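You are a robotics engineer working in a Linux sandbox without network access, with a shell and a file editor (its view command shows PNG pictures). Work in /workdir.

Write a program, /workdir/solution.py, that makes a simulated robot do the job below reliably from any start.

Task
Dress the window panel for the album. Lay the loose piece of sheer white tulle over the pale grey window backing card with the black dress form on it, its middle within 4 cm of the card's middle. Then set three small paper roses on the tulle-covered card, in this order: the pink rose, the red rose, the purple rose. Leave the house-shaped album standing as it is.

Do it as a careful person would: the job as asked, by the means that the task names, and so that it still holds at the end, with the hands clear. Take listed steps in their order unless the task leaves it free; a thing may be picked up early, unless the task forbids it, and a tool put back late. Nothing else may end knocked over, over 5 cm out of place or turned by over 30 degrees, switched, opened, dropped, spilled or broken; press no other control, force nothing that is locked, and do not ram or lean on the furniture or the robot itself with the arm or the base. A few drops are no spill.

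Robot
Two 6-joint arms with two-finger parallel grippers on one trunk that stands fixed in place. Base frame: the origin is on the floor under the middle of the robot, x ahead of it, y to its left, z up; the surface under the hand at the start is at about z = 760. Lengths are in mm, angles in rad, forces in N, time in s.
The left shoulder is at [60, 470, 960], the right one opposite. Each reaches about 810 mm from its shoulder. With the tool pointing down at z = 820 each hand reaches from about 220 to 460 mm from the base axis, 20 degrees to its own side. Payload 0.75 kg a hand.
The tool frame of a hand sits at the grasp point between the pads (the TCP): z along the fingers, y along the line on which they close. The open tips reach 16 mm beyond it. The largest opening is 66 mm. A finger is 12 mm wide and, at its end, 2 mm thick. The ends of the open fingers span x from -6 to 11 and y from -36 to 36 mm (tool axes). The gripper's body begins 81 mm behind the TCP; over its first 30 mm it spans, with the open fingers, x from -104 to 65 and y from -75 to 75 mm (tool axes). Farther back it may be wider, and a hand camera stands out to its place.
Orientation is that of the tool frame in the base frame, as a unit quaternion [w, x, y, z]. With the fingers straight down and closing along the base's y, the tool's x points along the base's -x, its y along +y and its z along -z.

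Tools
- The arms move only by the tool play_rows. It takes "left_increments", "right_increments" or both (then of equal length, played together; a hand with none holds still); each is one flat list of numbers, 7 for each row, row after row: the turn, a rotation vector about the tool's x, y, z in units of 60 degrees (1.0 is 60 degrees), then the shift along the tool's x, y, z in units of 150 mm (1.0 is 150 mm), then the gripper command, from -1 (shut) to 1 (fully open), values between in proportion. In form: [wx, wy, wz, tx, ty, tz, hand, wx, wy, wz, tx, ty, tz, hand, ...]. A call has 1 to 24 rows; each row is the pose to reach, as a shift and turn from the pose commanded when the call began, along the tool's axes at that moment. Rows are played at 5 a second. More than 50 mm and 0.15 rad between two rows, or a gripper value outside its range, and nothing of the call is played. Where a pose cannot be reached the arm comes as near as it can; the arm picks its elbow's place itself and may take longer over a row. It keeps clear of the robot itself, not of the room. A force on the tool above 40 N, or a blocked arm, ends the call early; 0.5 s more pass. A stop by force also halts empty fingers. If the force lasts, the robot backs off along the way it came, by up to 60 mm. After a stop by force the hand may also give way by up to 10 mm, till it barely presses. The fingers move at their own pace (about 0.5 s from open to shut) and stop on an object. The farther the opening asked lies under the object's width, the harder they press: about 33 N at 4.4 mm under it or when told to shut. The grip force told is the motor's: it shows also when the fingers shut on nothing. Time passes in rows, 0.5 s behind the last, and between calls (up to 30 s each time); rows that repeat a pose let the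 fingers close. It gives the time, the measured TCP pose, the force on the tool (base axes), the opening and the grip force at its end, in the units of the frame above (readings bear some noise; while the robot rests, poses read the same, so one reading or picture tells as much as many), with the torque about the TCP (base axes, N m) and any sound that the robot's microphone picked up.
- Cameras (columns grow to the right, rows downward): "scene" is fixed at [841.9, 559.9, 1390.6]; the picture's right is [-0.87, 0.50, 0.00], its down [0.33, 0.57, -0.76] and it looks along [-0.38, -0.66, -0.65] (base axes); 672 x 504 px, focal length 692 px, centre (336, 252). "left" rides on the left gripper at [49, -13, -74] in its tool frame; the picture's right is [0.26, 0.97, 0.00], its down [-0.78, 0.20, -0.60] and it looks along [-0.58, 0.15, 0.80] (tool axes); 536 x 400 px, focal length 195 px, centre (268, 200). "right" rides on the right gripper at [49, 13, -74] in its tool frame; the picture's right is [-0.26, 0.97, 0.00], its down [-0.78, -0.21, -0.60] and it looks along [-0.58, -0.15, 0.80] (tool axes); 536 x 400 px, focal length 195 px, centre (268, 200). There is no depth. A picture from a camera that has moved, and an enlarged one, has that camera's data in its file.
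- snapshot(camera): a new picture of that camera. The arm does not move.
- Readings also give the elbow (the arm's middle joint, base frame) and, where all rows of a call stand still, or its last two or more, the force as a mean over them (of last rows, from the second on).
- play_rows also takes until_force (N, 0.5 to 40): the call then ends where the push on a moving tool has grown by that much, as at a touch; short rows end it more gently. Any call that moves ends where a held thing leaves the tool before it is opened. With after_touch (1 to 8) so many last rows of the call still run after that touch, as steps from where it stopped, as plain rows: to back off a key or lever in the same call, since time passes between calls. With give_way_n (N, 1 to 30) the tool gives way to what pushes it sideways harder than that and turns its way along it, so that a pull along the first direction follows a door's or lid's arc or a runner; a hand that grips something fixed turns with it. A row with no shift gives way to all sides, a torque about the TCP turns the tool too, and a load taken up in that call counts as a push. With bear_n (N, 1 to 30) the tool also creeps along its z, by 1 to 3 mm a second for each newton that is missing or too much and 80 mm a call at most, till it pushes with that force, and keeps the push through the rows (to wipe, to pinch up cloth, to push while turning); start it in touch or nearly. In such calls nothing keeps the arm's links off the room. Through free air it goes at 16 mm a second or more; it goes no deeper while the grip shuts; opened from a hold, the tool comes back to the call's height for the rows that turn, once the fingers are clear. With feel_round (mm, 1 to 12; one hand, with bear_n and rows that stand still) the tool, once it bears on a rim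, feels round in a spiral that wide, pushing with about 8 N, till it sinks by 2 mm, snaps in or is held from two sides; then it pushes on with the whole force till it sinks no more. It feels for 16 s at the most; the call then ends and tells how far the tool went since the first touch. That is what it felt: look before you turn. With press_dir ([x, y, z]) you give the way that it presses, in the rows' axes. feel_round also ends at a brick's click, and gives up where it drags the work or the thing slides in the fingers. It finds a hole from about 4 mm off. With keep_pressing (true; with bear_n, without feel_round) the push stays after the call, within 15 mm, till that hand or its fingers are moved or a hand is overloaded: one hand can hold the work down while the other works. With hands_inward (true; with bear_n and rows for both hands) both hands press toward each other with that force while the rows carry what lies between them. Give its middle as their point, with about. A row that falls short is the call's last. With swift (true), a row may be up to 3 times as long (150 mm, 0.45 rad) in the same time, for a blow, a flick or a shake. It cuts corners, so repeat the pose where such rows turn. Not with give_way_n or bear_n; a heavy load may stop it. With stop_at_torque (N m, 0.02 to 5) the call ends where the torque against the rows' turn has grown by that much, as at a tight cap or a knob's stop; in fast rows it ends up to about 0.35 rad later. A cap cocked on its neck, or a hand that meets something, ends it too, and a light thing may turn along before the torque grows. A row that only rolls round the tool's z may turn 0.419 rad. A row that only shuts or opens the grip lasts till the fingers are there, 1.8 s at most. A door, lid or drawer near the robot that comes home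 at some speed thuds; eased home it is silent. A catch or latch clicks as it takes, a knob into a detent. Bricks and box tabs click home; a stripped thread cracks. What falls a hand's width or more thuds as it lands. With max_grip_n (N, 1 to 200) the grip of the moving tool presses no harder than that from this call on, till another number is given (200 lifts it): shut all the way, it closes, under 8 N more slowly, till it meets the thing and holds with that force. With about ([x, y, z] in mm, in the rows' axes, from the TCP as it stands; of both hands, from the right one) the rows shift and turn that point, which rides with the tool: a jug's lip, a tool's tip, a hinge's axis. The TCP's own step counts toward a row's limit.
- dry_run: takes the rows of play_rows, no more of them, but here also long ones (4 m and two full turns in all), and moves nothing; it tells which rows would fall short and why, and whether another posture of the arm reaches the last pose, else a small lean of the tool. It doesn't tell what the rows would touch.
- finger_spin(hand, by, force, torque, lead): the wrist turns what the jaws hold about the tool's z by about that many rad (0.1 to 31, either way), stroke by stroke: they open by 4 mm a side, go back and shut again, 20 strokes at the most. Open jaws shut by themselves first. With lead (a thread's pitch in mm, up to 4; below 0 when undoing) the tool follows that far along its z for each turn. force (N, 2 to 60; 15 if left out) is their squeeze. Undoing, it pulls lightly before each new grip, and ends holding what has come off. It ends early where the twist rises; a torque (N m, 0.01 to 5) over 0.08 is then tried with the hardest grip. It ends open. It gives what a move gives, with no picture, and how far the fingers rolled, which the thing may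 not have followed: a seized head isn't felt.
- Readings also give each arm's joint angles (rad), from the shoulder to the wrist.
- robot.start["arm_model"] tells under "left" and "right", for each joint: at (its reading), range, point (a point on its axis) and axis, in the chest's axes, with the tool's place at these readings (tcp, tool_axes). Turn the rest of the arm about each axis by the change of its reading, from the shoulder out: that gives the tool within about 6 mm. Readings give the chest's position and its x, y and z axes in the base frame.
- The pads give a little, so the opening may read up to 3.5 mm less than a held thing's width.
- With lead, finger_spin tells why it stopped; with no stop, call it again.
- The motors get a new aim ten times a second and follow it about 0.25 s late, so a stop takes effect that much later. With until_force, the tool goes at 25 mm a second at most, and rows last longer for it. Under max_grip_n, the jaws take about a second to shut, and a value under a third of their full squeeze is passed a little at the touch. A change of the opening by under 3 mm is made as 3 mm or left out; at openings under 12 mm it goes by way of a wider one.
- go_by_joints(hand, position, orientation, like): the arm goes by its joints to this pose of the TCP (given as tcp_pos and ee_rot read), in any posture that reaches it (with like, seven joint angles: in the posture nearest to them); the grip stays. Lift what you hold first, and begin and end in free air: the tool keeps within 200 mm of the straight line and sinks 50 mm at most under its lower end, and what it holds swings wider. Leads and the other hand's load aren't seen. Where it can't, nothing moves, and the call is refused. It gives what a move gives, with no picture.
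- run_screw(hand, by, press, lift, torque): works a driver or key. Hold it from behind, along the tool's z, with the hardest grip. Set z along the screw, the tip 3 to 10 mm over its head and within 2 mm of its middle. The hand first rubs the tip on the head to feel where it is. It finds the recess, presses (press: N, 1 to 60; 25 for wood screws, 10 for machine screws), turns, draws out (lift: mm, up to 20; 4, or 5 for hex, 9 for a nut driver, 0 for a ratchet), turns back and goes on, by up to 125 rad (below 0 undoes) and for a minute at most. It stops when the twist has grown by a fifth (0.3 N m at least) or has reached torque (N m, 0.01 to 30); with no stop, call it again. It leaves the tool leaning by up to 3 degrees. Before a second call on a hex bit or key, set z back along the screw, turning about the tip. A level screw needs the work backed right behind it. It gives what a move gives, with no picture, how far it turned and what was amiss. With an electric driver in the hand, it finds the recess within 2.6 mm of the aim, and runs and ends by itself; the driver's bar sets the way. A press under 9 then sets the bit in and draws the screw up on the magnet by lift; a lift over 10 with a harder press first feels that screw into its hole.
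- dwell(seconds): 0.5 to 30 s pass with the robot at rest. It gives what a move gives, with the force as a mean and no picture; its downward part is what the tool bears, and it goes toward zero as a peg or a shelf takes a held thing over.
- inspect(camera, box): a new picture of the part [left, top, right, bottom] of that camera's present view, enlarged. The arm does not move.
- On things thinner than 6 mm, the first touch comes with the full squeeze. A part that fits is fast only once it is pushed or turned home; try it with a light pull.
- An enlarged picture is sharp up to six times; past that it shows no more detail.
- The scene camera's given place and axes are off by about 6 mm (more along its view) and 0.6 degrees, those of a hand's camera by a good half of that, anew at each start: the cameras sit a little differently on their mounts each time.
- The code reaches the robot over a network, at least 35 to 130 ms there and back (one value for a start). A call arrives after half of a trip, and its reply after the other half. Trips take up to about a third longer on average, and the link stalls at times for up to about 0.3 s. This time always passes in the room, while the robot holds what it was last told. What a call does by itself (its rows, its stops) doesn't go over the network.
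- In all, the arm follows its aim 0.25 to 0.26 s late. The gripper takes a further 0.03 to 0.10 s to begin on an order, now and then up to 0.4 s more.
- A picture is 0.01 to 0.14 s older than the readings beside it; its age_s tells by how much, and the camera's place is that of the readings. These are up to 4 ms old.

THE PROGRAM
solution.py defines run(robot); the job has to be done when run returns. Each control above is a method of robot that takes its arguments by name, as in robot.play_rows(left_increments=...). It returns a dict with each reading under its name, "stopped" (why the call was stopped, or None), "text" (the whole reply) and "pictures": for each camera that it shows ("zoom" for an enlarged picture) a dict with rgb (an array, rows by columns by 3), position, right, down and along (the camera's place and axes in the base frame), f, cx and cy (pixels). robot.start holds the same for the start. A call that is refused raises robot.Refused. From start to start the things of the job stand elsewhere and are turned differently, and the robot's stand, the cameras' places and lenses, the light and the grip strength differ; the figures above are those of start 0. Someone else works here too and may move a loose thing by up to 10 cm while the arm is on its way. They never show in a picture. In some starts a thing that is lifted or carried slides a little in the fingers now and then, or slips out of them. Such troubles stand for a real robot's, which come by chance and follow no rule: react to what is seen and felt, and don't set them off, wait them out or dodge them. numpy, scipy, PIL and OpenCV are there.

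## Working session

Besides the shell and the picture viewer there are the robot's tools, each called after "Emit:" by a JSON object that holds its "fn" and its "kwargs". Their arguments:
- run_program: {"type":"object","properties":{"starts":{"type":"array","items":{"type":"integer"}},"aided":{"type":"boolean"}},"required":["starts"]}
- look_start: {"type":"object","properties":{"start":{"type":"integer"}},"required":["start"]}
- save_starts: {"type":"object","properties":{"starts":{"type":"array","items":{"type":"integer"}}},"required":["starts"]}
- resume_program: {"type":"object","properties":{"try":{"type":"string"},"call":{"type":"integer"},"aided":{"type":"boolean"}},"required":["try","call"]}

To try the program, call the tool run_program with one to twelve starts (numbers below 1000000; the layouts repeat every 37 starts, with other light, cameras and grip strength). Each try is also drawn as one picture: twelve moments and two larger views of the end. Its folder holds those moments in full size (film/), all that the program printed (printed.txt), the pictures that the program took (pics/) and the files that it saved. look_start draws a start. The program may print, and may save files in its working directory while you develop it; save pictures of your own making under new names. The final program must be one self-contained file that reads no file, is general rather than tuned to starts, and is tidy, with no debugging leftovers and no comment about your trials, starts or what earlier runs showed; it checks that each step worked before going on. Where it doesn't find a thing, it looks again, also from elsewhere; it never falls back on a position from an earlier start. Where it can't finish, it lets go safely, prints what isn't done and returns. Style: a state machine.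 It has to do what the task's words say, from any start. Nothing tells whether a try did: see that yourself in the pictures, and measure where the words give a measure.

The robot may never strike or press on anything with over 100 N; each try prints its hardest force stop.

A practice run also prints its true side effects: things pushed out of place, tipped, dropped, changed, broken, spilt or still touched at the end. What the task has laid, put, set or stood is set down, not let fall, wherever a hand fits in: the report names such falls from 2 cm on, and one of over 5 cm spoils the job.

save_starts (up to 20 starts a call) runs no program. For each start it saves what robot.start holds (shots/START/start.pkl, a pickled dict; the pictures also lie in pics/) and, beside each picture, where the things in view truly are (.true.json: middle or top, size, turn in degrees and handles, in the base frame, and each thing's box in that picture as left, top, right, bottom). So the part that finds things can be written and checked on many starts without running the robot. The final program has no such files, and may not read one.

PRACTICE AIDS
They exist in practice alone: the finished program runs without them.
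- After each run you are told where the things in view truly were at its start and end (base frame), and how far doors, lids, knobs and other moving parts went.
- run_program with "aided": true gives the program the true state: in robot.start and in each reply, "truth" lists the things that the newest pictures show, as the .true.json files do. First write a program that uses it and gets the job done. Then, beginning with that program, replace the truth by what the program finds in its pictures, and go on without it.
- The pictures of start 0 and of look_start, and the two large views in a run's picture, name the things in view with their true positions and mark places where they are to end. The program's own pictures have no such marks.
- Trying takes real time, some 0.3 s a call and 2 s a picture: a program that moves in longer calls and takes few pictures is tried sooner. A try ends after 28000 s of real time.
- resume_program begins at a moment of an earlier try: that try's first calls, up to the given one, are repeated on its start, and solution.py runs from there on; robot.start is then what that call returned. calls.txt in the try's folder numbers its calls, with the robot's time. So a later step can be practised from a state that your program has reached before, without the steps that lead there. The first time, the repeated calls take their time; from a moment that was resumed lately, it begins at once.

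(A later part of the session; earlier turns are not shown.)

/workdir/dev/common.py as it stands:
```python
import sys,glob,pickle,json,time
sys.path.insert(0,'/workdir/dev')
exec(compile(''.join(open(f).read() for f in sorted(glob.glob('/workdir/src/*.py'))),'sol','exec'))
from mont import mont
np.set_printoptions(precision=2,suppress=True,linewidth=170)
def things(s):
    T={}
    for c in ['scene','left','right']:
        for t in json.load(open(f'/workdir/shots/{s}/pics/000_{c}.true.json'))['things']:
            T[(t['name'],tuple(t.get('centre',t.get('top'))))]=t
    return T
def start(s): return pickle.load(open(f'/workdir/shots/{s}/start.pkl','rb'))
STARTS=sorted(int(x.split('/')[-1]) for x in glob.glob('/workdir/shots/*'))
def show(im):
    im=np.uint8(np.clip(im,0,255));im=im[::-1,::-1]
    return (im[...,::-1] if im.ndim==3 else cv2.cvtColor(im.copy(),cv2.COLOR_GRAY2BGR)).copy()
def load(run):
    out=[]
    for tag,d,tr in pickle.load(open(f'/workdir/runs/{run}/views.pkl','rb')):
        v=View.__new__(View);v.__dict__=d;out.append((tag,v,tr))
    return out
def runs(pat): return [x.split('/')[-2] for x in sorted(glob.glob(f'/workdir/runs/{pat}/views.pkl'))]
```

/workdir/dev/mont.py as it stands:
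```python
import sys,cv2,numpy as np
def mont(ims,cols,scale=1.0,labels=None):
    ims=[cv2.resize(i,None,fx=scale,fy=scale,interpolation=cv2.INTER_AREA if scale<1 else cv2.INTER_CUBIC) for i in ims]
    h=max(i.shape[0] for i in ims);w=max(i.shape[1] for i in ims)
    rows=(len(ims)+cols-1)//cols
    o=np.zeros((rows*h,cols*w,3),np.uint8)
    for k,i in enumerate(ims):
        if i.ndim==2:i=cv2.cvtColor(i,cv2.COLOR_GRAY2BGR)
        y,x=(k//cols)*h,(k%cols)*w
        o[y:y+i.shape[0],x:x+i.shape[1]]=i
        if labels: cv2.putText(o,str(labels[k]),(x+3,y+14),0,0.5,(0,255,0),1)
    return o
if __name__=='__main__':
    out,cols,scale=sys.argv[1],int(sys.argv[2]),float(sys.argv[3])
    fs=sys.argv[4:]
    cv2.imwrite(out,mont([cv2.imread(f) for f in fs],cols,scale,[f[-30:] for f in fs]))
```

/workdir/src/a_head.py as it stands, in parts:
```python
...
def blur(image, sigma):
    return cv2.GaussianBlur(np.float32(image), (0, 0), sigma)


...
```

View /workdir/dev/m1.png

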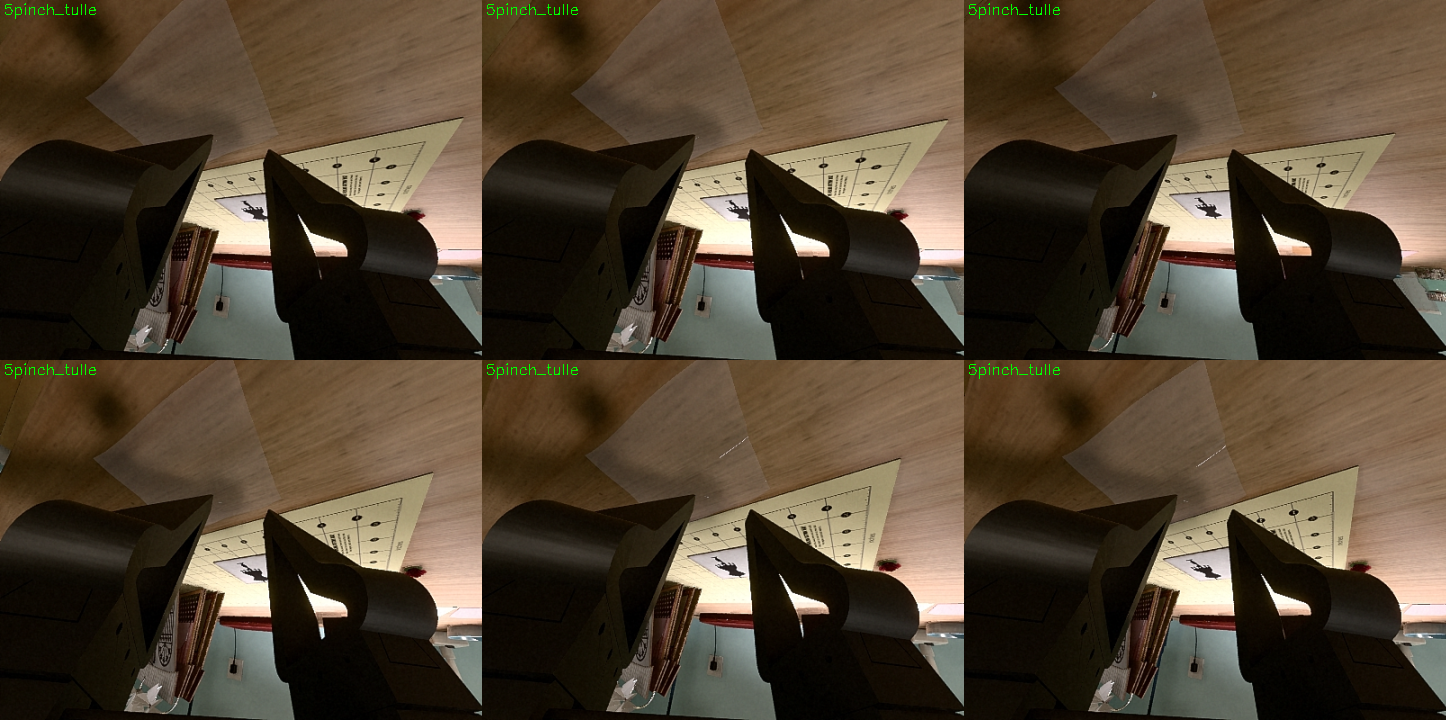

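```bash
cd /workdir && grep -H " pinch \|^pinch" runs/01*/log.txt | cut -c1-120; sed -n 32,48p runs/013_start5/calls.txt; cat dev/e6.py | head -60; cat dev/build.sh
```

```text
runs/010_start12/log.txt:pinch 2.2
runs/010_start3/log.txt:pinch 1.6
runs/011_start1/log.txt:pinch 1.9
runs/011_start4/log.txt:pinch 1.5
runs/011_start6/log.txt:pinch 1.6
runs/011_start7/log.txt:pinch 0.0
runs/011_start9/log.txt:pinch 1.1
runs/013_start14/log.txt:  pinch 1.6 760.25
runs/013_start18/log.txt:  pinch 1.6 761.7
runs/013_start18/log.txt:  pinch 0.6 761.87
runs/013_start18/log.txt:  pinch 1.6 761.97
runs/013_start18/log.txt:  pinch 0.0 764.45
runs/013_start5/log.txt:  pinch 0.0 761.23
runs/013_start5/log.txt:  pinch 0.0 761.15
runs/013_start5/log.txt:  pinch 0.0 761.03
runs/013_start5/log.txt:  pinch 0.0 761.04
runs/013_start5/log.txt:  pinch 0.0 761.11
runs/013_start5/log.txt:  pinch 2.2 760.83
32 61.6 s snapshot
33 64.6 s play_rows
34 64.6 s snapshot
35 64.7 s inspect
36 66.4 s play_rows
37 68.6 s play_rows
38 68.6 s snapshot
39 68.7 s inspect
40 70.1 s play_rows
41 71.1 s play_rows
42 72.0 s play_rows
43 73.0 s play_rows
44 73.9 s play_rows
45 74.9 s play_rows
46 75.8 s play_rows
47 77.8 s play_rows
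48 79.6 s play_rows

class Spy:
    def __init__(s,r): s.r=r;s.start=r.start;s.last=r.start;s.Refused=r.Refused;s.T={};s.see(r.start)
    def see(s,r):
        for t in r.get('truth',[]):
            if t['name'] in('tulle piece','window backing') and 'centre' in t:s.T[t['name']]=t
    def __getattr__(s,n):
        def f(**k):
            s.last=getattr(s.r,n)(**k);s.see(s.last);return s.last
        return f
def run(robot):
    robot=Spy(robot);KEEP=[]
    try: go(robot,KEEP)
    finally:
        pickle.dump([(tag,E.correct(v).__dict__,tr) for tag,E,v,tr in KEEP],open('views.pkl','wb'))
def go(robot,KEEP):
    D=np.radians
    c=np.array(robot.T['window backing']['centre'][:2]) if 'window backing' in robot.T else np.array(robot.T['tulle piece']['centre'][:2])+[163,5]
    side='right' if c[1]<-200 else 'left'
    o=Arm(robot,'left' if side=='right' else 'right');o.move(o.stance.at(1040),Stance(np.array([330,o.linkage.shoulder[1]]),1040,0,0))
    a=Arm(robot,side);E=Eyes(robot,a);P=Planner(a)
    def keep(tag,v): KEEP.append((tag,E,v,robot.last.get('truth')));return v
    def tn(tag):
        t=robot.T['tulle piece'];k=robot.T.get('window backing',{});note(tag,t['centre'],t['top_z'],t['lies_open'],t['own_corners'],'card',k.get('centre'),k.get('yaw'),a.opening)
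    out=a.outward(c);sh=a.linkage.shoulder[:2];look=sh+toward(out)*np.clip(norm(c-sh)-170,300,440)
    a.move(a.stance.at(CLEAR_Z));V=[]
    for h in(80,48,16,-16,-48,-80):
        a.move(Stance(look,CLEAR_Z,out+D(h),0));V.append(keep('pan',E.hand()));E.note_fingertips(V[-1])
    keep('scene',E.scene())
    S=keep('zoomcal',E.zoom(c,190));cs=find_card(S,c,60);V=[S,V[2],V[3]]
    for v in V[1:]:
        cv=find_card(v,c,80);note('card',cs,cv,len(E.tip_sightings))
        if cv[2]>.7 and cs[2]>.8:E.tie_by_card(S,find_card(S,c,40,[cs[1]]),v,cv);E.refit(V)
    ang=cs[1] if cs[2]>.8 else cv[1]
    for off,h,l,z in(([-70,50],-45,10,890),([-130,0],-10,15,860),([-70,120],-80,20,850),([-50,60],-48,35,830)):
        P.travel(Stance(c+plane_turn(ang)@off,z,ang+D(h),D(l)))
        v=keep('cal',E.hand());V.append(v);E.note_fingertips(v)
        cs=find_card(S,c,40,[ang]);cv=find_card(v,c,50,ang+np.radians([-10,0,10]))
        note('card',cs,cv,len(E.tip_sightings))
        if cv[2]>.7 and cs[2]>.8:E.tie_by_card(S,cs,v,cv);E.refit(V)
        note(np.degrees(E.errors[:6]),E.errors[9:12])
    n=E.tie_by_texture(V,c);cv=find_card(V[3],c,40,[ang]);note('cal',n,len(E.misfit(E.errors))//2,np.degrees(E.errors[:6]),E.errors[9:12],cv)
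    gauge=cv[0]-robot.T['window backing']['centre'][:2];c=cv[0]
    W,hh,off,H=PAR[robot.start['left_tcp_pos'][0]];h=ang+D(hh);note('PAR',W,hh,off,H)
    t=np.array(robot.T['tulle piece']['centre'][:2])+gauge
    P.travel(Stance(t+10*toward(h),850,h,D(0)));keep('tulle_wood',E.hand());keep('tulle_wood_z',E.zoom(t,120));tn('before')
    t=np.array(robot.T['tulle piece']['centre'][:2])+gauge
    off=plane_turn(ang)@off
    st=Stance(t+off,TABLE_Z,h,D(25));a.asked_opening=W
    P.travel(st.at(790),790);keep('tulle_low',E.hand());ok=a.touch_down(st);z0=a.stance.height;note('touch',ok,z0)
    a.move(st.at(z0-5),in_free_air=False);a.grip(0);note('pinch',a.opening)
    a.move(st.at(z0+H),pace=8);keep('held',E.hand());keep('held_z',E.zoom(t,120));tn('lifted')
    goal=c+off
    en=min((Stance(goal,z0+H,h+D(dh),D(l)) for l in range(25,49,3) for dh in(0,10,20)),key=lambda s:P.cost(s.at(765))+(s.lean-D(25))**2*10+(s.heading-h)**2*20)
    a.move(en,pace=12);keep('held',E.hand());tn('over');note(en)
    a.move(en.at(z0+6),pace=6);a.grip(W+4);a.move(en.at(830),pace=10);keep('laid',E.hand());tn('laid');h=ang+D(-60)
    def overlook():
        s=min((Stance(c-d*toward(h),870,h,D(l)) for d in(-20,0,20,50,80,110,140) for l in(0,10,20)),key=lambda s:P.cost(s)+(norm(s.place-c-20*toward(h))+90*s.lean)/30)
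        a.asked_opening=66;P.travel(s)
    overlook();keep('tulle_card',E.hand());keep('tulle_card_z',E.zoom(c,120));tn('end')
cd /workdir; cat src/*.py dev/devlog.py "$@" > solution.py; python -m py_compile solution.py
```

```bash
cd /workdir && cp solution.py dev/sol_013.py && cat > dev/x1.py <<'EOF'
import numpy as np
from scipy.spatial.transform import Rotation
def run(robot):
    w,x,y,z=robot.start['left_ee_rot'];R=Rotation.from_quat([x,y,z,w]).as_matrix()
    def go(d,g,n=3,hold=2,rot=(0,0,0),**k):
        rows=[np.r_[R.T@np.array(rot)*min(i+1,n)/n/(np.pi/3),R.T@np.array(d,float)*min(i+1,n)/n/150,g/33-1] for i in range(n+hold)]
        r=robot.play_rows(left_increments=np.ravel(rows).tolist(),**k)
        print(np.round(d,1),g,'z',r['left_tcp_pos'],'F',r['left_force'],'w',r['left_gripper_width'],r['stopped']);return r
    def tr():
        for t in robot.inspect(camera='scene',box=[300,150,460,270])['truth']:
            if t['name']=='tulle piece':print(t['centre'],t['top_z'],t['lies_open'])
    print(robot.start['left_force'])
    ahead=np.cross(R[:,1],[0,0,1])
    exec(SCRIPT)
EOF
cat > dev/x.sh <<'EOF'
cd /workdir; (cat dev/x1.py; echo "SCRIPT='''$1'''") > solution.py
EOF
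sh dev/x.sh "go([0,0,-8],33);go([0,0,0],0,1,4);go([0,0,40],0,5);tr()"
```

```text
(no output)
```

Emit:
{"fn": "resume_program", "kwargs": {"try": "013_start5", "call": 46, "aided": true}}

```text
start 5: the program ran to its end; ended at 82 s after 4 calls; force stops 0; side effects: none; picture: runs/014_start5/film.png
truly, at the start (base frame, mm): tulle piece middle [304.0, -33.0, 763.0], its own corners [[258.0, 21.0, 760.0], [266.0, -86.0, 760.0], [348.0, -86.0, 760.0], [340.0, 21.0, 760.0]], 100% lying open; window backing top [467.0, -28.0, 763.0], turned -92.0 degrees; paper rose middle [438.0, 252.0, 764.0], turned -155.0 degrees; paper rose middle [513.0, 131.0, 764.0], turned -1.0 degrees; paper rose middle [254.0, 207.0, 764.0], turned 13.0 degrees; mini album middle [567.0, -279.0, 866.0], turned -63.0 degrees; large tulle bow middle [510.0, -249.0, 956.0], its own corners [[529.0, -304.0, 946.0], [503.0, -238.0, 978.0], [494.0, -225.0, 923.0], [491.0, -199.0, 932.0]], 33% lying open; large tulle bow knot middle [520.0, -249.0, 954.0], turned to -0.1 degrees (shut 0.0, open 188.0); album cover middle [517.0, -295.0, 860.0], turned to 24.8 degrees (shut 0.0, open 255.0); small tulle bow middle [542.0, -333.0, 969.0], its own corners [[525.0, -315.0, 995.0], [535.0, -333.0, 999.0], [543.0, -356.0, 994.0], [522.0, -305.0, 987.0]], 23% lying open; small tulle bow knot middle [546.0, -332.0, 954.0], turned to -0.1 degrees (shut 0.0, open 188.0); striped album page middle [546.0, -281.0, 847.0], turned to 8.5 degrees (shut 0.0, open 255.0); flowered album page middle [552.0, -283.0, 850.0], turned to 9.6 degrees (shut 0.0, open 255.0); dotted album page middle [569.0, -277.0, 850.0], turned to 2.7 degrees (shut 0.0, open 255.0); craft mat top [527.0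, -118.0, 761.0], turned -90.0 degrees; window backing middle [467.0, -28.0, 762.0], turned -90.0 degrees
truly, at the end (base frame, mm): tulle piece middle [309.0, -18.0, 763.0], its own corners [[264.0, 37.0, 760.0], [270.0, -70.0, 760.0], [352.0, -73.0, 760.0], [346.0, 35.0, 760.0]], 100% lying open; window backing top [467.0, -28.0, 763.0], turned -92.0 degrees; paper rose middle [438.0, 252.0, 764.0], turned -155.0 degrees; paper rose middle [513.0, 131.0, 764.0], turned -1.0 degrees; paper rose middle [254.0, 207.0, 764.0], turned 13.0 degrees; mini album middle [567.0, -279.0, 866.0], turned -63.0 degrees; window backing middle [467.0, -28.0, 762.0], turned -90.0 degrees; craft mat top [527.0, -118.0, 761.0], turned -90.0 degrees; small tulle bow middle [542.0, -333.0, 969.0], its own corners [[525.0, -315.0, 995.0], [535.0, -333.0, 999.0], [543.0, -356.0, 994.0], [522.0, -305.0, 987.0]], 23% lying open; small tulle bow knot middle [546.0, -332.0, 954.0], turned to -0.1 degrees (shut 0.0, open 188.0); large tulle bow middle [510.0, -249.0, 956.0], its own corners [[529.0, -304.0, 946.0], [503.0, -238.0, 978.0], [494.0, -225.0, 923.0], [491.0, -199.0, 932.0]], 33% lying open; large tulle bow knot middle [520.0, -249.0, 954.0], turned to -0.1 degrees (shut 0.0, open 188.0); album cover middle [517.0, -295.0, 860.0], turned to 24.8 degrees (shut 0.0, open 255.0); striped album page middle [546.0, -281.0, 847.0], turned to 8.5 degrees (shut 0.0, open 255.0); flowered album page middle [552.0, -283.0, 850.0], turned to 9.6 degrees (shut 0.0, open 255.0); dotted album page middle [569.0, -277.0, 850.0], turned to 2.7 degrees (shut 0.0, open 255.0)
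truly, parts that move: large tulle bow knot turns from 0 (shut) to 188 (open) degrees: -0.1 at the start, -0.1 to -0.1 on the way, -0.1 at the end; album cover turns from 0 (shut) to 255 (open) degrees: 24.8 at the start, 24.8 to 24.8 on the way, 24.8 at the end; small tulle bow knot turns from 0 (shut) to 188 (open) degrees: -0.1 at the start, -0.1 to -0.1 on the way, -0.1 at the end; striped album page turns from 0 (shut) to 255 (open) degrees: 8.5 at the start, 8.5 to 8.5 on the way, 8.5 at the end; flowered album page turns from 0 (shut) to 255 (open) degrees: 9.6 at the start, 9.6 to 9.6 on the way, 9.6 at the end; dotted album page turns from 0 (shut) to 255 (open) degrees: 2.7 at the start, 2.7 to 2.7 on the way, 2.7 at the end
[-4.9, 13.8, 9.9]
[ 0  0 -8] 33 z [316.1, -6.7, 780.8] F [-5.8, 13.9, 15.8] w 33.2 None
[0 0 0] 0 z [316.8, -8.3, 781.0] F [-4.1, 9.2, 13.6] w 0.0 None
[ 0  0 40] 0 z [311.2, 2.5, 786.2] F [3.3, -5.5, -9.6] w 0.0 None
[309.0, -18.0, 763.0] 766.0 1.0
```

```bash
cd /workdir && sh dev/x.sh "go([0,0,-12.5],33,6,rot=-0.035*ahead);go([0,0,0],0,1,4);go([0,0,55],0,7);tr()"
```

```text
(no output)
```

Emit:
{"fn": "resume_program", "kwargs": {"try": "013_start5", "call": 41, "aided": true}}

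```text
start 5: the program ran to its end; ended at 78 s after 4 calls; force stops 0; side effects: none; picture: runs/015_start5/film.png
truly, at the start (base frame, mm): tulle piece middle [304.0, -33.0, 763.0], its own corners [[258.0, 21.0, 760.0], [266.0, -86.0, 760.0], [348.0, -86.0, 760.0], [340.0, 21.0, 760.0]], 100% lying open; window backing top [467.0, -28.0, 763.0], turned -92.0 degrees; paper rose middle [438.0, 252.0, 764.0], turned -155.0 degrees; paper rose middle [513.0, 131.0, 764.0], turned -1.0 degrees; paper rose middle [254.0, 207.0, 764.0], turned 13.0 degrees; mini album middle [567.0, -279.0, 866.0], turned -63.0 degrees; large tulle bow middle [510.0, -249.0, 956.0], its own corners [[529.0, -304.0, 946.0], [503.0, -238.0, 978.0], [494.0, -225.0, 923.0], [491.0, -199.0, 932.0]], 33% lying open; large tulle bow knot middle [520.0, -249.0, 954.0], turned to -0.1 degrees (shut 0.0, open 188.0); album cover middle [517.0, -295.0, 860.0], turned to 24.8 degrees (shut 0.0, open 255.0); small tulle bow middle [542.0, -333.0, 969.0], its own corners [[525.0, -315.0, 995.0], [535.0, -333.0, 999.0], [543.0, -356.0, 994.0], [522.0, -305.0, 987.0]], 23% lying open; small tulle bow knot middle [546.0, -332.0, 954.0], turned to -0.1 degrees (shut 0.0, open 188.0); striped album page middle [546.0, -281.0, 847.0], turned to 8.5 degrees (shut 0.0, open 255.0); flowered album page middle [552.0, -283.0, 850.0], turned to 9.6 degrees (shut 0.0, open 255.0); dotted album page middle [569.0, -277.0, 850.0], turned to 2.7 degrees (shut 0.0, open 255.0); craft mat top [527.0, -118.0, 761.0], turned -90.0 degrees; window backing middle [467.0, -28.0, 762.0], turned -90.0 degrees
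truly, at the end (base frame, mm): tulle piece middle [295.0, -44.0, 763.0], its own corners [[246.0, 8.0, 760.0], [261.0, -99.0, 760.0], [342.0, -94.0, 760.0], [328.0, 12.0, 760.0]], 100% lying open; window backing top [467.0, -28.0, 763.0], turned -92.0 degrees; paper rose middle [438.0, 252.0, 764.0], turned -155.0 degrees; paper rose middle [513.0, 131.0, 764.0], turned -1.0 degrees; paper rose middle [254.0, 207.0, 764.0], turned 13.0 degrees; mini album middle [567.0, -279.0, 866.0], turned -63.0 degrees; window backing middle [467.0, -28.0, 762.0], turned -90.0 degrees; craft mat top [527.0, -118.0, 761.0], turned -90.0 degrees; small tulle bow middle [542.0, -333.0, 969.0], its own corners [[525.0, -315.0, 995.0], [535.0, -333.0, 999.0], [543.0, -356.0, 994.0], [522.0, -305.0, 987.0]], 23% lying open; small tulle bow knot middle [546.0, -332.0, 954.0], turned to -0.1 degrees (shut 0.0, open 188.0); large tulle bow middle [510.0, -249.0, 956.0], its own corners [[529.0, -304.0, 946.0], [503.0, -238.0, 978.0], [494.0, -225.0, 923.0], [491.0, -199.0, 932.0]], 33% lying open; large tulle bow knot middle [520.0, -249.0, 954.0], turned to -0.1 degrees (shut 0.0, open 188.0); album cover middle [517.0, -295.0, 860.0], turned to 24.8 degrees (shut 0.0, open 255.0); striped album page middle [546.0, -281.0, 847.0], turned to 8.5 degrees (shut 0.0, open 255.0); flowered album page middle [552.0, -283.0, 850.0], turned to 9.6 degrees (shut 0.0, open 255.0); dotted album page middle [569.0, -277.0, 850.0], turned to 2.7 degrees (shut 0.0, open 255.0)
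truly, parts that move: large tulle bow knot turns from 0 (shut) to 188 (open) degrees: -0.1 at the start, -0.1 to -0.1 on the way, -0.1 at the end; album cover turns from 0 (shut) to 255 (open) degrees: 24.8 at the start, 24.8 to 24.8 on the way, 24.8 at the end; small tulle bow knot turns from 0 (shut) to 188 (open) degrees: -0.1 at the start, -0.1 to -0.1 on the way, -0.1 at the end; striped album page turns from 0 (shut) to 255 (open) degrees: 8.5 at the start, 8.5 to 8.5 on the way, 8.5 at the end; flowered album page turns from 0 (shut) to 255 (open) degrees: 9.6 at the start, 9.6 to 9.6 on the way, 9.6 at the end; dotted album page turns from 0 (shut) to 255 (open) degrees: 2.7 at the start, 2.7 to 2.7 on the way, 2.7 at the end
[-5.4, 15.5, 5.4]
[  0.    0.  -12.5] 33 z [314.0, -6.3, 781.6] F [-3.0, 5.0, 7.3] w 32.9 None
[0 0 0] 0 z [315.5, -6.9, 781.0] F [-0.6, 0.5, 7.7] w 0.0 None
[ 0  0 55] 0 z [311.5, 1.9, 811.0] F [2.1, -5.3, -9.3] w 0.0 None
[295.0, -44.0, 763.0] 766.0 1.0
```

```bash
cd /workdir && for r in 006_start11 006_start15 006_start21 007_start21 008_start11 008_start15 008_start21 010_start12 010_start3 011_start1 011_start4 011_start6 011_start7 011_start9 012_start6; do echo "== $r"; cat runs/$r/log.txt runs/$r/printed.txt 2>/dev/null | grep "^PAR\|^pinch\|^end\|^lifted" | cut -c1-170; done; grep -h "^PAR" runs/01[0-2]*/solution.py | sort -u
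```

```text
== 006_start11
== 006_start15
== 006_start21
== 007_start21
== 008_start11
== 008_start15
== 008_start21
== 010_start12
pinch 2.2
lifted [323.0, 78.0, 769.0] 782.0 0.92 [[258.0, 105.0, 777.0], [317.0, 17.0, 760.0], [387.0, 59.0, 762.0], [320.0, 118.0, 766.0]] card [467.0, 72.0, 762.0] -90.0 1.8
end [480.0, 52.0, 767.0] 777.0 1.0 [[413.0, 74.0, 767.0], [478.0, -12.0, 762.0], [545.0, 34.0, 763.0], [477.0, 108.0, 766.0]] card [467.0, 72.0, 762.0] -90.0 46.4
== 010_start3
pinch 1.6
lifted [322.0, 26.0, 777.0] 792.0 0.97 [[261.0, 61.0, 777.0], [310.0, -33.0, 760.0], [383.0, -1.0, 773.0], [338.0, 76.0, 782.0]] card [467.0, 22.0, 762.0] -90.0 1.6
end [473.0, 12.0, 766.0] 775.0 1.0 [[410.0, 46.0, 762.0], [457.0, -51.0, 762.0], [533.0, -20.0, 763.0], [489.0, 70.0, 767.0]] card [467.0, 22.0, 762.0] -90.0 45.6
== 011_start1
PAR 32 -90 [20, 0] 22
pinch 1.9
lifted [311.0, -28.0, 778.0] 798.0 0.82 [[283.0, 32.0, 760.0], [271.0, -75.0, 764.0], [339.0, -81.0, 783.0], [353.0, 11.0, 782.0]] card [467.0, -28.0, 762.0] -90.0 1.9
end [457.0, -23.0, 769.0] 779.0 0.99 [[425.0, 39.0, 763.0], [411.0, -67.0, 762.0], [486.0, -83.0, 766.0], [502.0, 17.0, 768.0]] card [467.0, -28.0, 762.0] -90.0 65.7
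== 011_start4
PAR 24 -90 [21, 0] 22
pinch 1.5
lifted [310.0, 27.0, 780.0] 809.0 0.82 [[297.0, 93.0, 778.0], [260.0, -6.0, 760.0], [335.0, -26.0, 772.0], [351.0, 51.0, 800.0]] card [467.0, 22.0, 762.0] -90.0 1.5
end [464.0, 31.0, 768.0] 787.0 1.0 [[451.0, 101.0, 766.0], [407.0, 2.0, 762.0], [479.0, -35.0, 763.0], [514.0, 57.0, 785.0]] card [467.0, 22.0, 762.0] -90.0 65.7
== 011_start6
PAR 32 -90 [20, 25] 22
pinch 1.6
lifted [315.0, -82.0, 780.0] 799.0 0.79 [[278.0, -28.0, 760.0], [289.0, -135.0, 760.0], [361.0, -124.0, 780.0], [338.0, -40.0, 779.0]] card [467.0, -78.0, 762.0] -90.0 1.
end [469.0, -77.0, 771.0] 783.0 0.97 [[414.0, -35.0, 762.0], [448.0, -137.0, 763.0], [524.0, -114.0, 762.0], [485.0, -23.0, 773.0]] card [467.0, -78.0, 762.0] -90.0 65.6
== 011_start7
PAR 28 -90 [20, -25] 22
pinch 0.0
lifted [298.0, -203.0, 763.0] 766.0 1.0 [[303.0, -132.0, 760.0], [234.0, -214.0, 760.0], [291.0, -272.0, 760.0], [361.0, -190.0, 760.0]] card [416.0, -315.0, 762.0] -135.
end [298.0, -203.0, 763.0] 766.0 1.0 [[303.0, -132.0, 760.0], [234.0, -214.0, 760.0], [291.0, -272.0, 760.0], [361.0, -190.0, 760.0]] card [416.0, -315.0, 762.0] -135.0 6
== 011_start9
PAR 20 -90 [22, -20] 22
pinch 1.1
lifted [304.0, 8.0, 763.0] 768.0 1.0 [[255.0, 60.0, 760.0], [269.0, -47.0, 760.0], [351.0, -43.0, 760.0], [337.0, 63.0, 766.0]] card [467.0, 22.0, 762.0] -90.0 0.8
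end [304.0, 8.0, 763.0] 768.0 1.0 [[255.0, 60.0, 760.0], [269.0, -47.0, 760.0], [351.0, -43.0, 760.0], [337.0, 63.0, 766.0]] card [467.0, 22.0, 762.0] -90.0 65.5
== 012_start6
PAR={328.1:(32,-90,[20,0],22),470.4:(24,-90,[21,0],22),350.4:(32,-90,[20,25],22),288.6:(28,-90,[20,-25],22),314.3:(20,-90,[22,-20],22)}
```

```bash
cd /workdir && grep -n "off=\|asked_opening=" runs/010_start3/solution.py | tail -5; sh dev/x.sh "go(-5*R[:,1],44,1,3);go([0,0,-12.5],44,6);go([0,0,0],0,1,4);go([0,0,45],0,7);tr();go([0,0,-38],0,7);go([0,0,0],48,1,3);go([0,0,80],48,7);go([-100,100,50],48,7);tr()"
```

```text
720:    off=plane_turn(ang)@(TULLE_SIZE/norm(TULLE_SIZE))*(norm(TULLE_SIZE)/2-16-W/2)
721:    st=Stance(t+off,TABLE_Z,h,D(25));a.asked_opening=W
743:            get=get._replace(place=r+toward(get.heading)*7*np.sin(get.lean));a.asked_opening=44
```

Emit:
{"fn": "resume_program", "kwargs": {"try": "013_start5", "call": 41, "aided": true}}

```text
start 5: the program ran to its end; ended at 89 s after 10 calls; force stops 0; side effects: none; picture: runs/016_start5/film.png
truly, at the start (base frame, mm): tulle piece middle [304.0, -33.0, 763.0], its own corners [[258.0, 21.0, 760.0], [266.0, -86.0, 760.0], [348.0, -86.0, 760.0], [340.0, 21.0, 760.0]], 100% lying open; window backing top [467.0, -28.0, 763.0], turned -92.0 degrees; paper rose middle [438.0, 252.0, 764.0], turned -155.0 degrees; paper rose middle [513.0, 131.0, 764.0], turned -1.0 degrees; paper rose middle [254.0, 207.0, 764.0], turned 13.0 degrees; mini album middle [567.0, -279.0, 866.0], turned -63.0 degrees; large tulle bow middle [510.0, -249.0, 956.0], its own corners [[529.0, -304.0, 946.0], [503.0, -238.0, 978.0], [494.0, -225.0, 923.0], [491.0, -199.0, 932.0]], 33% lying open; large tulle bow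 knot middle [520.0, -249.0, 954.0], turned to -0.1 degrees (shut 0.0, open 188.0); album cover middle [517.0, -295.0, 860.0], turned to 24.8 degrees (shut 0.0, open 255.0); small tulle bow middle [542.0, -333.0, 969.0], its own corners [[525.0, -315.0, 995.0], [535.0, -333.0, 999.0], [543.0, -356.0, 994.0], [522.0, -305.0, 987.0]], 23% lying open; small tulle bow knot middle [546.0, -332.0, 954.0], turned to -0.1 degrees (shut 0.0, open 188.0); striped album page middle [546.0, -281.0, 847.0], turned to 8.5 degrees (shut 0.0, open 255.0); flowered album page middle [552.0, -283.0, 850.0], turned to 9.6 degrees (shut 0.0, open 255.0); dotted album page middle [569.0, -277.0, 850.0], turned to 2.7 degrees (shut 0.0, open 255.0); craft mat top [527.0, -118.0, 761.0], turned -90.0 degrees; window backing middle [467.0, -28.0, 762.0], turned -90.0 degrees
truly, at the end (base frame, mm): tulle piece middle [293.0, -32.0, 770.0], its own corners [[268.0, 32.0, 784.0], [243.0, -66.0, 760.0], [319.0, -94.0, 760.0], [324.0, 6.0, 760.0]], 93% lying open; window backing top [467.0, -28.0, 763.0], turned -92.0 degrees; paper rose middle [438.0, 252.0, 764.0], turned -155.0 degrees; paper rose middle [513.0, 131.0, 764.0], turned -1.0 degrees; paper rose middle [254.0, 207.0, 764.0], turned 13.0 degrees; mini album middle [567.0, -279.0, 866.0], turned -63.0 degrees; small tulle bow middle [542.0, -333.0, 969.0], its own corners [[525.0, -315.0, 995.0], [535.0, -333.0, 999.0], [543.0, -356.0, 994.0], [522.0, -305.0, 987.0]], 23% lying open; small tulle bow knot middle [546.0, -332.0, 954.0], turned to -0.1 degrees (shut 0.0, open 188.0); large tulle bow middle [510.0, -249.0, 956.0], its own corners [[529.0, -304.0, 946.0], [503.0, -238.0, 978.0], [494.0, -225.0, 923.0], [491.0,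 -199.0, 932.0]], 33% lying open; large tulle bow knot middle [520.0, -249.0, 954.0], turned to -0.1 degrees (shut 0.0, open 188.0); window backing middle [467.0, -28.0, 762.0], turned -90.0 degrees; album cover middle [517.0, -295.0, 860.0], turned to 24.8 degrees (shut 0.0, open 255.0); striped album page middle [546.0, -281.0, 847.0], turned to 8.5 degrees (shut 0.0, open 255.0); flowered album page middle [552.0, -283.0, 850.0], turned to 9.6 degrees (shut 0.0, open 255.0); dotted album page middle [569.0, -277.0, 850.0], turned to 2.7 degrees (shut 0.0, open 255.0); card tag middle [530.0, -240.0, 825.0], turned -73.0 degrees
truly, parts that move: large tulle bow knot turns from 0 (shut) to 188 (open) degrees: -0.1 at the start, -0.1 to -0.1 on the way, -0.1 at the end; album cover turns from 0 (shut) to 255 (open) degrees: 24.8 at the start, 24.8 to 24.8 on the way, 24.8 at the end; small tulle bow knot turns from 0 (shut) to 188 (open) degrees: -0.1 at the start, -0.1 to -0.1 on the way, -0.1 at the end; striped album page turns from 0 (shut) to 255 (open) degrees: 8.5 at the start, 8.5 to 8.5 on the way, 8.5 at the end; flowered album page turns from 0 (shut) to 255 (open) degrees: 9.6 at the start, 9.6 to 9.6 on the way, 9.6 at the end; dotted album page turns from 0 (shut) to 255 (open) degrees: 2.7 at the start, 2.7 to 2.7 on the way, 2.7 at the end
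[-5.4, 15.5, 5.4]
[-3.2 -3.8  0.1] 44 z [311.5, -6.2, 789.0] F [-4.2, 13.5, 4.0] w 44.0 None
[  0.    0.  -12.5] 44 z [312.4, -7.6, 781.0] F [-5.0, 11.5, 9.6] w 44.0 None
[0 0 0] 0 z [312.8, -8.6, 780.9] F [-2.9, 9.7, 8.0] w 1.6 None
[ 0  0 45] 0 z [307.7, -0.6, 799.6] F [-0.2, 2.7, -9.0] w 1.6 None
[299.0, -15.0, 776.0] 810.0 0.74
[  0   0 -38] 0 z [310.9, -9.3, 786.8] F [-1.7, 2.4, 5.5] w 1.6 None
[0 0 0] 48 z [310.0, -9.6, 786.6] F [-2.1, 1.8, -0.7] w 48.3 None
[ 0  0 80] 48 z [308.4, -2.2, 839.7] F [-1.4, 2.5, -9.9] w 48.3 None
[-100  100   50] 48 z [212.4, 90.0, 903.7] F [6.2, -15.7, -3.9] w 48.3 None
[293.0, -32.0, 770.0] 791.0 0.93
```

```bash
cd /workdir && ls runs/016_start5/pics runs/016_start5/film | head -40; python - <<'EOF'
import cv2,glob,numpy as np
fs=sorted(glob.glob('runs/016_start5/pics/*zoom*.png'))
ims=[cv2.imread(f) for f in fs[-2:]]
print(fs,[i.shape for i in ims])
cv2.imwrite('dev/m1.png',np.hstack(ims))
EOF
```

```text
runs/016_start5/film:
00_70s.png
01_70s.png
02_77s.png
03_77s.png
04_77s.png
05_77s.png
06_84s.png
07_84s.png
08_84s.png
09_84s.png
10_89s.png
11_89s.png

runs/016_start5/pics:
058_zoom.json
058_zoom.png
064_zoom.json
064_zoom.png
['runs/016_start5/pics/058_zoom.png', 'runs/016_start5/pics/064_zoom.png'] [(504, 672, 3), (504, 672, 3)]
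```

View /workdir/runs/016_start5/film.png

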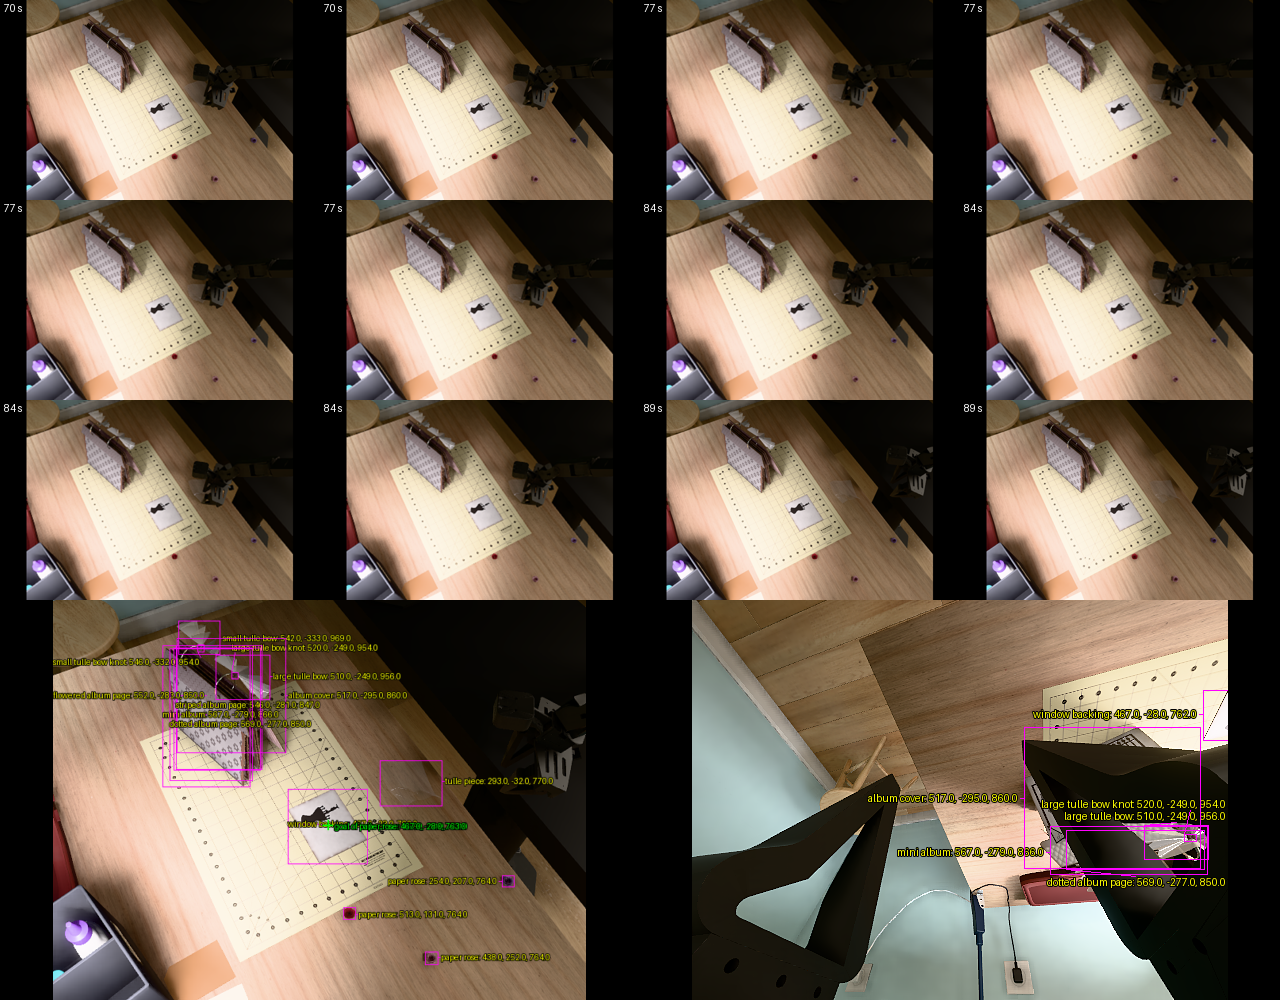

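```bash
cd /workdir && cat > /tmp/v.py <<'EOF'
import sys;sys.path.insert(0,'/workdir/dev')
from common import *
ims=[];lab=[]
for r in ['010_start3','011_start1','011_start4']:
    k=0
    for tag,v,tr in load(r):
        if tag in('held','held_z') and k<2:
            k+=1
            im=np.float32(v.rgb[...,::-1])
            im=im[0:240,100:420] if tag=='held' else im[90:420,120:560]
            im=cv2.resize(im,(640,480),interpolation=cv2.INTER_CUBIC)
            g=np.log(blur(im,1.2)+8);g=g-blur(g,40)
            ims.append(np.uint8(np.clip(128+g*260,0,255)));lab.append(r+tag)
cv2.imwrite('dev/m1.png',mont(ims,2,1.0,lab))
EOF
python /tmp/v.py
```

```text
(no output)
```

View /workdir/dev/m1.png

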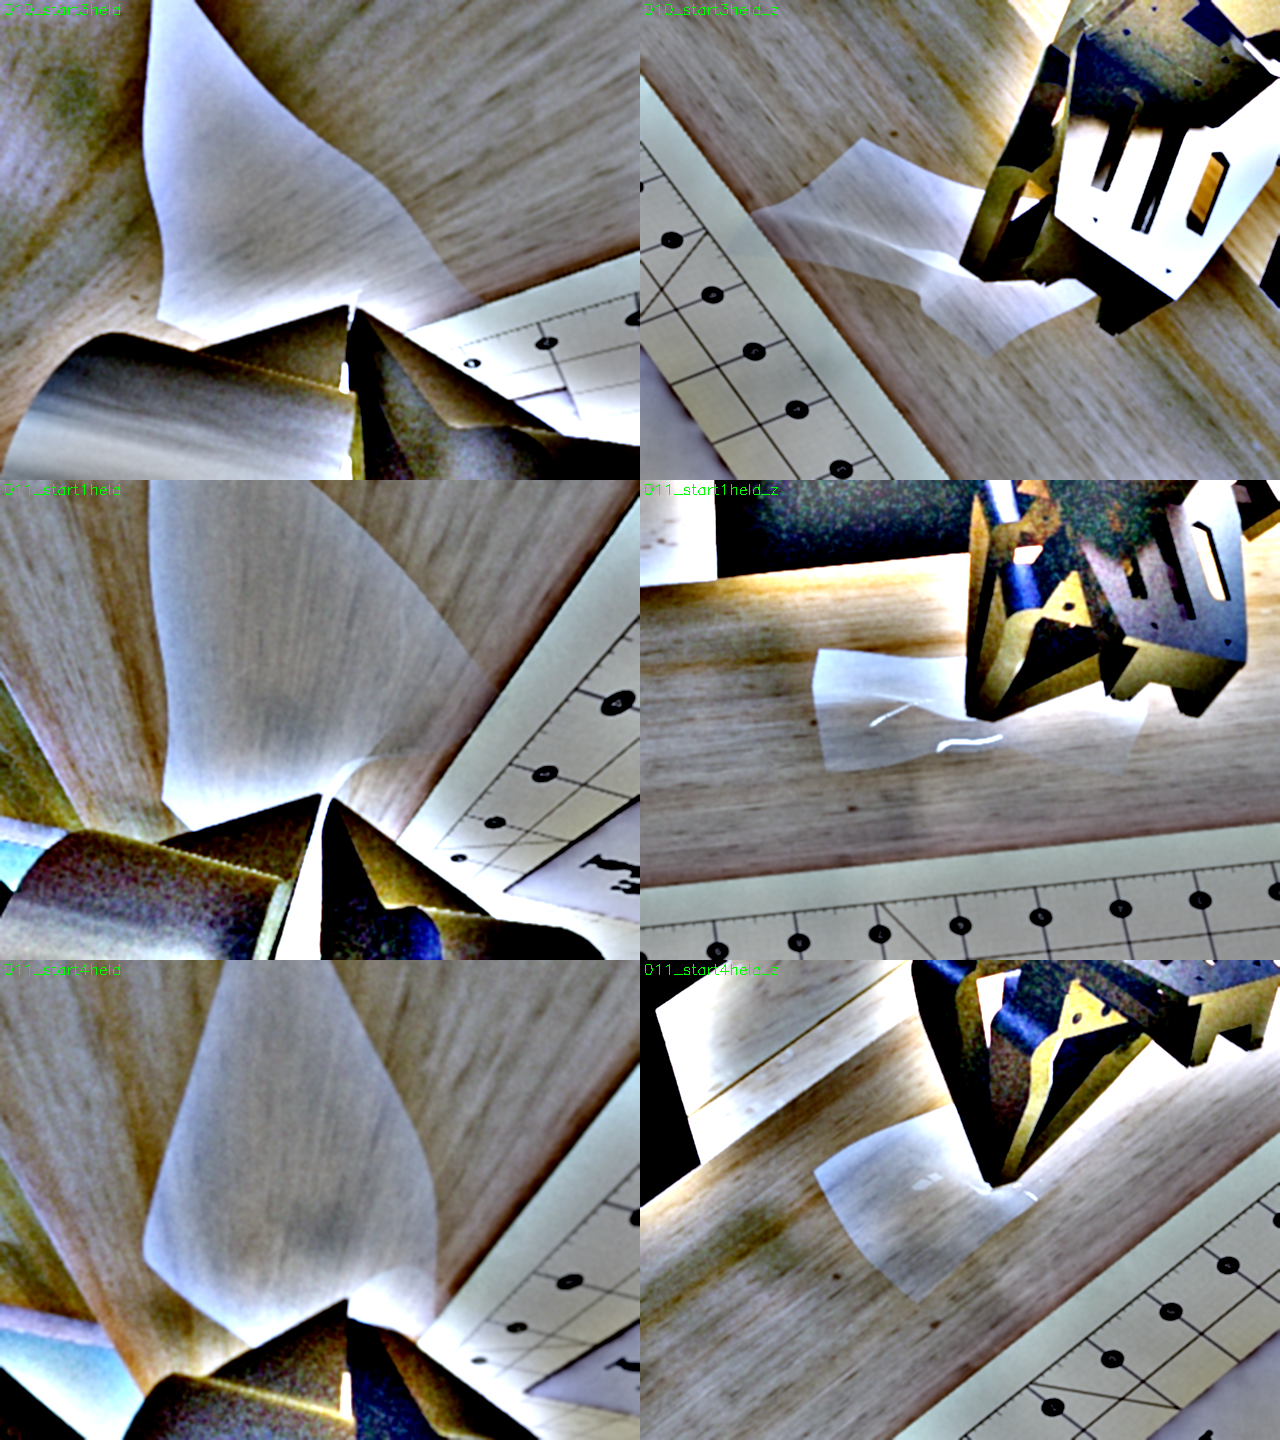

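```bash
cd /workdir && grep -v " mv \|pair\|STATE\|  card " runs/013_start18/log.txt | cut -c1-190 | sed -n '14,70p'; cat dev/t_model.py | head -40
```

```text
  still [[331.0, 18.0], 0.17, 0.53]
  pinch 0.6 761.87
    TRUE tulle [320, 36, 763] top 766 open 10 rot 15; rose [472, 281, 764]/0; rose [548, 220, 764]/0; rose [475, 362, 764]/0; card [467, 22]
  tulle [[339.0, 40.0], 0.09, 0.47] expected [331.0, 18.0] off card 154.47
  still [[343.0, 40.0], 0.17, 0.49]
  pinch 1.6 761.97
    TRUE tulle [486, 30, 770] top 784 open 0.95 rot 11; rose [472, 281, 764]/0; rose [548, 220, 764]/0; rose [475, 362, 764]/0; card [467, 22]
  tulle [[478.2, -7.5], 1.31, 0.94] expected [493.2, 28.5] off card 38.47
  pinch 0.0 764.45
    TRUE tulle [491, 25, 770] top 784 open 10 rot 13; rose [472, 281, 764]/0; rose [548, 220, 764]/0; rose [475, 362, 764]/0; card [473, 16]
  tulle [[484.2, 4.5], -1.57, 0.84] expected [478.2, -7.5] off card 22.91
    TRUE tulle [491, 25, 770] top 784 open 10 rot 13; rose [472, 281, 764]/0; rose [548, 220, 764]/0; rose [475, 362, 764]/0
  rose? [469.5, 360.1] [[[497.0, 366.9], 0.33, 0.14, 0.56], [[494.8, 285.6], 0.22, 0.51, 0.51]]
    TRUE tulle [491, 25, 770] top 784 open 10 rot 13; rose [472, 281, 764]/0; rose [548, 220, 764]/0; rose [475, 362, 764]/0; card [473, 16]
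  rose? [494.8, 285.6] [[[572.2, 224.9], 0.48, 1.14, 0.32], [[497.9, 366.7], 0.35, 0.19, 0.55], [[495.4, 285.9], 0.21, 0.49, 0.43]]
  rose 70 [495.4, 285.9] [[[571.5, 225.7], 0.47, 1.25, 0.36], [[497.2, 367.7], 0.35, 0.13, 0.54], [[494.9, 287.0], 0.26, 0.54, 0.51]]
  rose 22 [494.9, 287.0] [[[571.1, 226.1], 0.45, 1.22, 0.35], [[497.0, 367.9], 0.38, 0.14, 0.55], [[494.7, 287.1], 0.33, 0.66, 0.55]]
  grip 18.9 760.84
    TRUE tulle [491, 25, 770] top 784 open 10 rot 13; rose [488, -9, 775]/8; rose [548, 220, 764]/0; rose [475, 362, 764]/0; card [473, 16]
  release 18.8 771.21 
    TRUE tulle [491, 25, 770] top 785 open 0.99 rot 14; rose [489, -11, 768]/3; rose [548, 220, 764]/0; rose [475, 362, 764]/0; card [473, 16]
  check [514.3, -5.5] [[[514.0, -4.0], 0.18, 0.36, 0.04]]
    TRUE tulle [491, 25, 770] top 785 open 0.99 rot 14; rose [489, -11, 768]/3; rose [548, 220, 764]/0; rose [475, 362, 764]/0
  rose? [370.1, 758.6] []
    TRUE tulle [491, 25, 770] top 785 open 0.99 rot 14; rose [489, -11, 768]/3; rose [548, 220, 764]/0; rose [475, 362, 764]/0; rose [629, 733, 768]/0
  rose? [399.2, 759.7] []
    TRUE tulle [491, 25, 770] top 785 open 0.99 rot 14; rose [489, -11, 768]/3; rose [548, 220, 764]/0; rose [475, 362, 764]/0; card [473, 16]
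  rose? [331.2, 193.6] [[[498.3, 368.0], 0.38, 0.22, 0.55]]
  rose? [563.7, 253.1] [[[572.2, 225.0], 0.53, 1.17, 0.29], [[498.3, 366.6], 0.33, 0.17, 0.54]]
  rose? [572.2, 225.0] [[[571.3, 225.9], 0.56, 1.21, 0.33], [[497.3, 367.3], 0.38, 0.14, 0.53]]
  rose 70 [571.3, 225.9] [[[571.4, 227.1], 0.69, 1.2, 0.34]]
  rose 22 [571.4, 227.1] [[[571.0, 226.8], 0.7, 1.24, 0.37]]
  grip 19.2 761.17
    TRUE tulle [491, 25, 770] top 785 open 0.99 rot 14; rose [489, -11, 768]/3; rose [470, 9, 772]/0; rose [475, 362, 764]/0; card [473, 16]
  release 19.2 768.65 
    TRUE tulle [491, 25, 770] top 784 open 0.99 rot 14; rose [489, -11, 768]/2; rose [470, 9, 768]/3; rose [475, 362, 764]/0; card [473, 16]
  check [496.0, 13.0] [[[495.0, 14.0], 0.49, 1.17, 0.02]]
  rose? [331.2, 193.6] [[[498.5, 368.0], 0.31, 0.18, 0.55]]
    TRUE tulle [491, 25, 770] top 784 open 0.99 rot 14; rose [489, -11, 768]/2; rose [470, 9, 768]/3; rose [475, 362, 764]/0
  rose? [498.5, 368.0] [[[498.2, 366.8], 0.33, 0.17, 0.55]]
    TRUE tulle [491, 25, 770] top 784 open 0.99 rot 14; rose [489, -11, 768]/2; rose [470, 9, 768]/3; rose [475, 362, 764]/0; card [473, 16]
  rose 70 [498.2, 366.8] [[[497.0, 367.8], 0.38, 0.15, 0.55]]
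  rose 22 [497.0, 367.8] [[[497.1, 367.7], 0.57, 0.17, 0.63]]
  grip 19.2 760.78
    TRUE tulle [491, 25, 770] top 784 open 0.99 rot 14; rose [489, -11, 768]/2; rose [470, 9, 768]/3; rose [449, 25, 773]/5; card [473, 16]
  release 19.1 769.65 
    TRUE tulle [491, 25, 769] top 781 open 0.99 rot 14; rose [489, -11, 768]/2; rose [470, 9, 768]/2; rose [450, 25, 767]/2; card [473, 16]
  check [474.7, 29.4] [[[474.7, 30.8], 0.25, 0.06, 0.07]]
from common import *
from an1 import Kin,q2R
for s in (21,15,11):
    P=[b for b in pickle.load(open(f'dev/poses{s}.pkl','rb')) if b['n']>60]
    K=Kin(start(s)['arm_model']['left'],np.array([0,0,960.]))
    def mis(z):
        o=[]
        for b in P:
            p0,R0,_=K.fk(b['q']);p1,R1,_=K.fk(b['q']+z[:6]+z[15:21]*(b['q']-[1,.6,1.4,0,1,.5]))
            R1=R1@turn(z[6:9]);p1=p1+R1@z[9:12]+z[12:15]
            o.append(np.r_[(turn_vector(R1@R0.T)-b['x'][:3])/.003,(p1-p0-b['x'][3:])/1])
        return np.concatenate(o)
    for name,sp in(('joint',np.r_[[.05]*6,[.006]*3,[3]*3,[1e-3]*3,[1e-6]*6]),('+mount',np.r_[[.05]*6,[.05]*3,[10]*3,[1e-3]*3,[1e-6]*6]),('+base',np.r_[[.05]*6,[.05]*3,[10]*3,[10]*3,[1e-6]*6]),('+gain',np.r_[[.05]*6,[.05]*3,[10]*3,[10]*3,[.02]*6])):
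        z=robust_fit(mis,np.zeros(21),sp);e=mis(z).reshape(-1,6)
        print(s,name,'rms',np.sqrt((e**2).mean(0))*[.17,.17,.17,1,1,1],'q',np.degrees(z[:9]).round(1),z[9:15].round(1),(z[15:]*100).round(1) if name=='+gain' else '')
```

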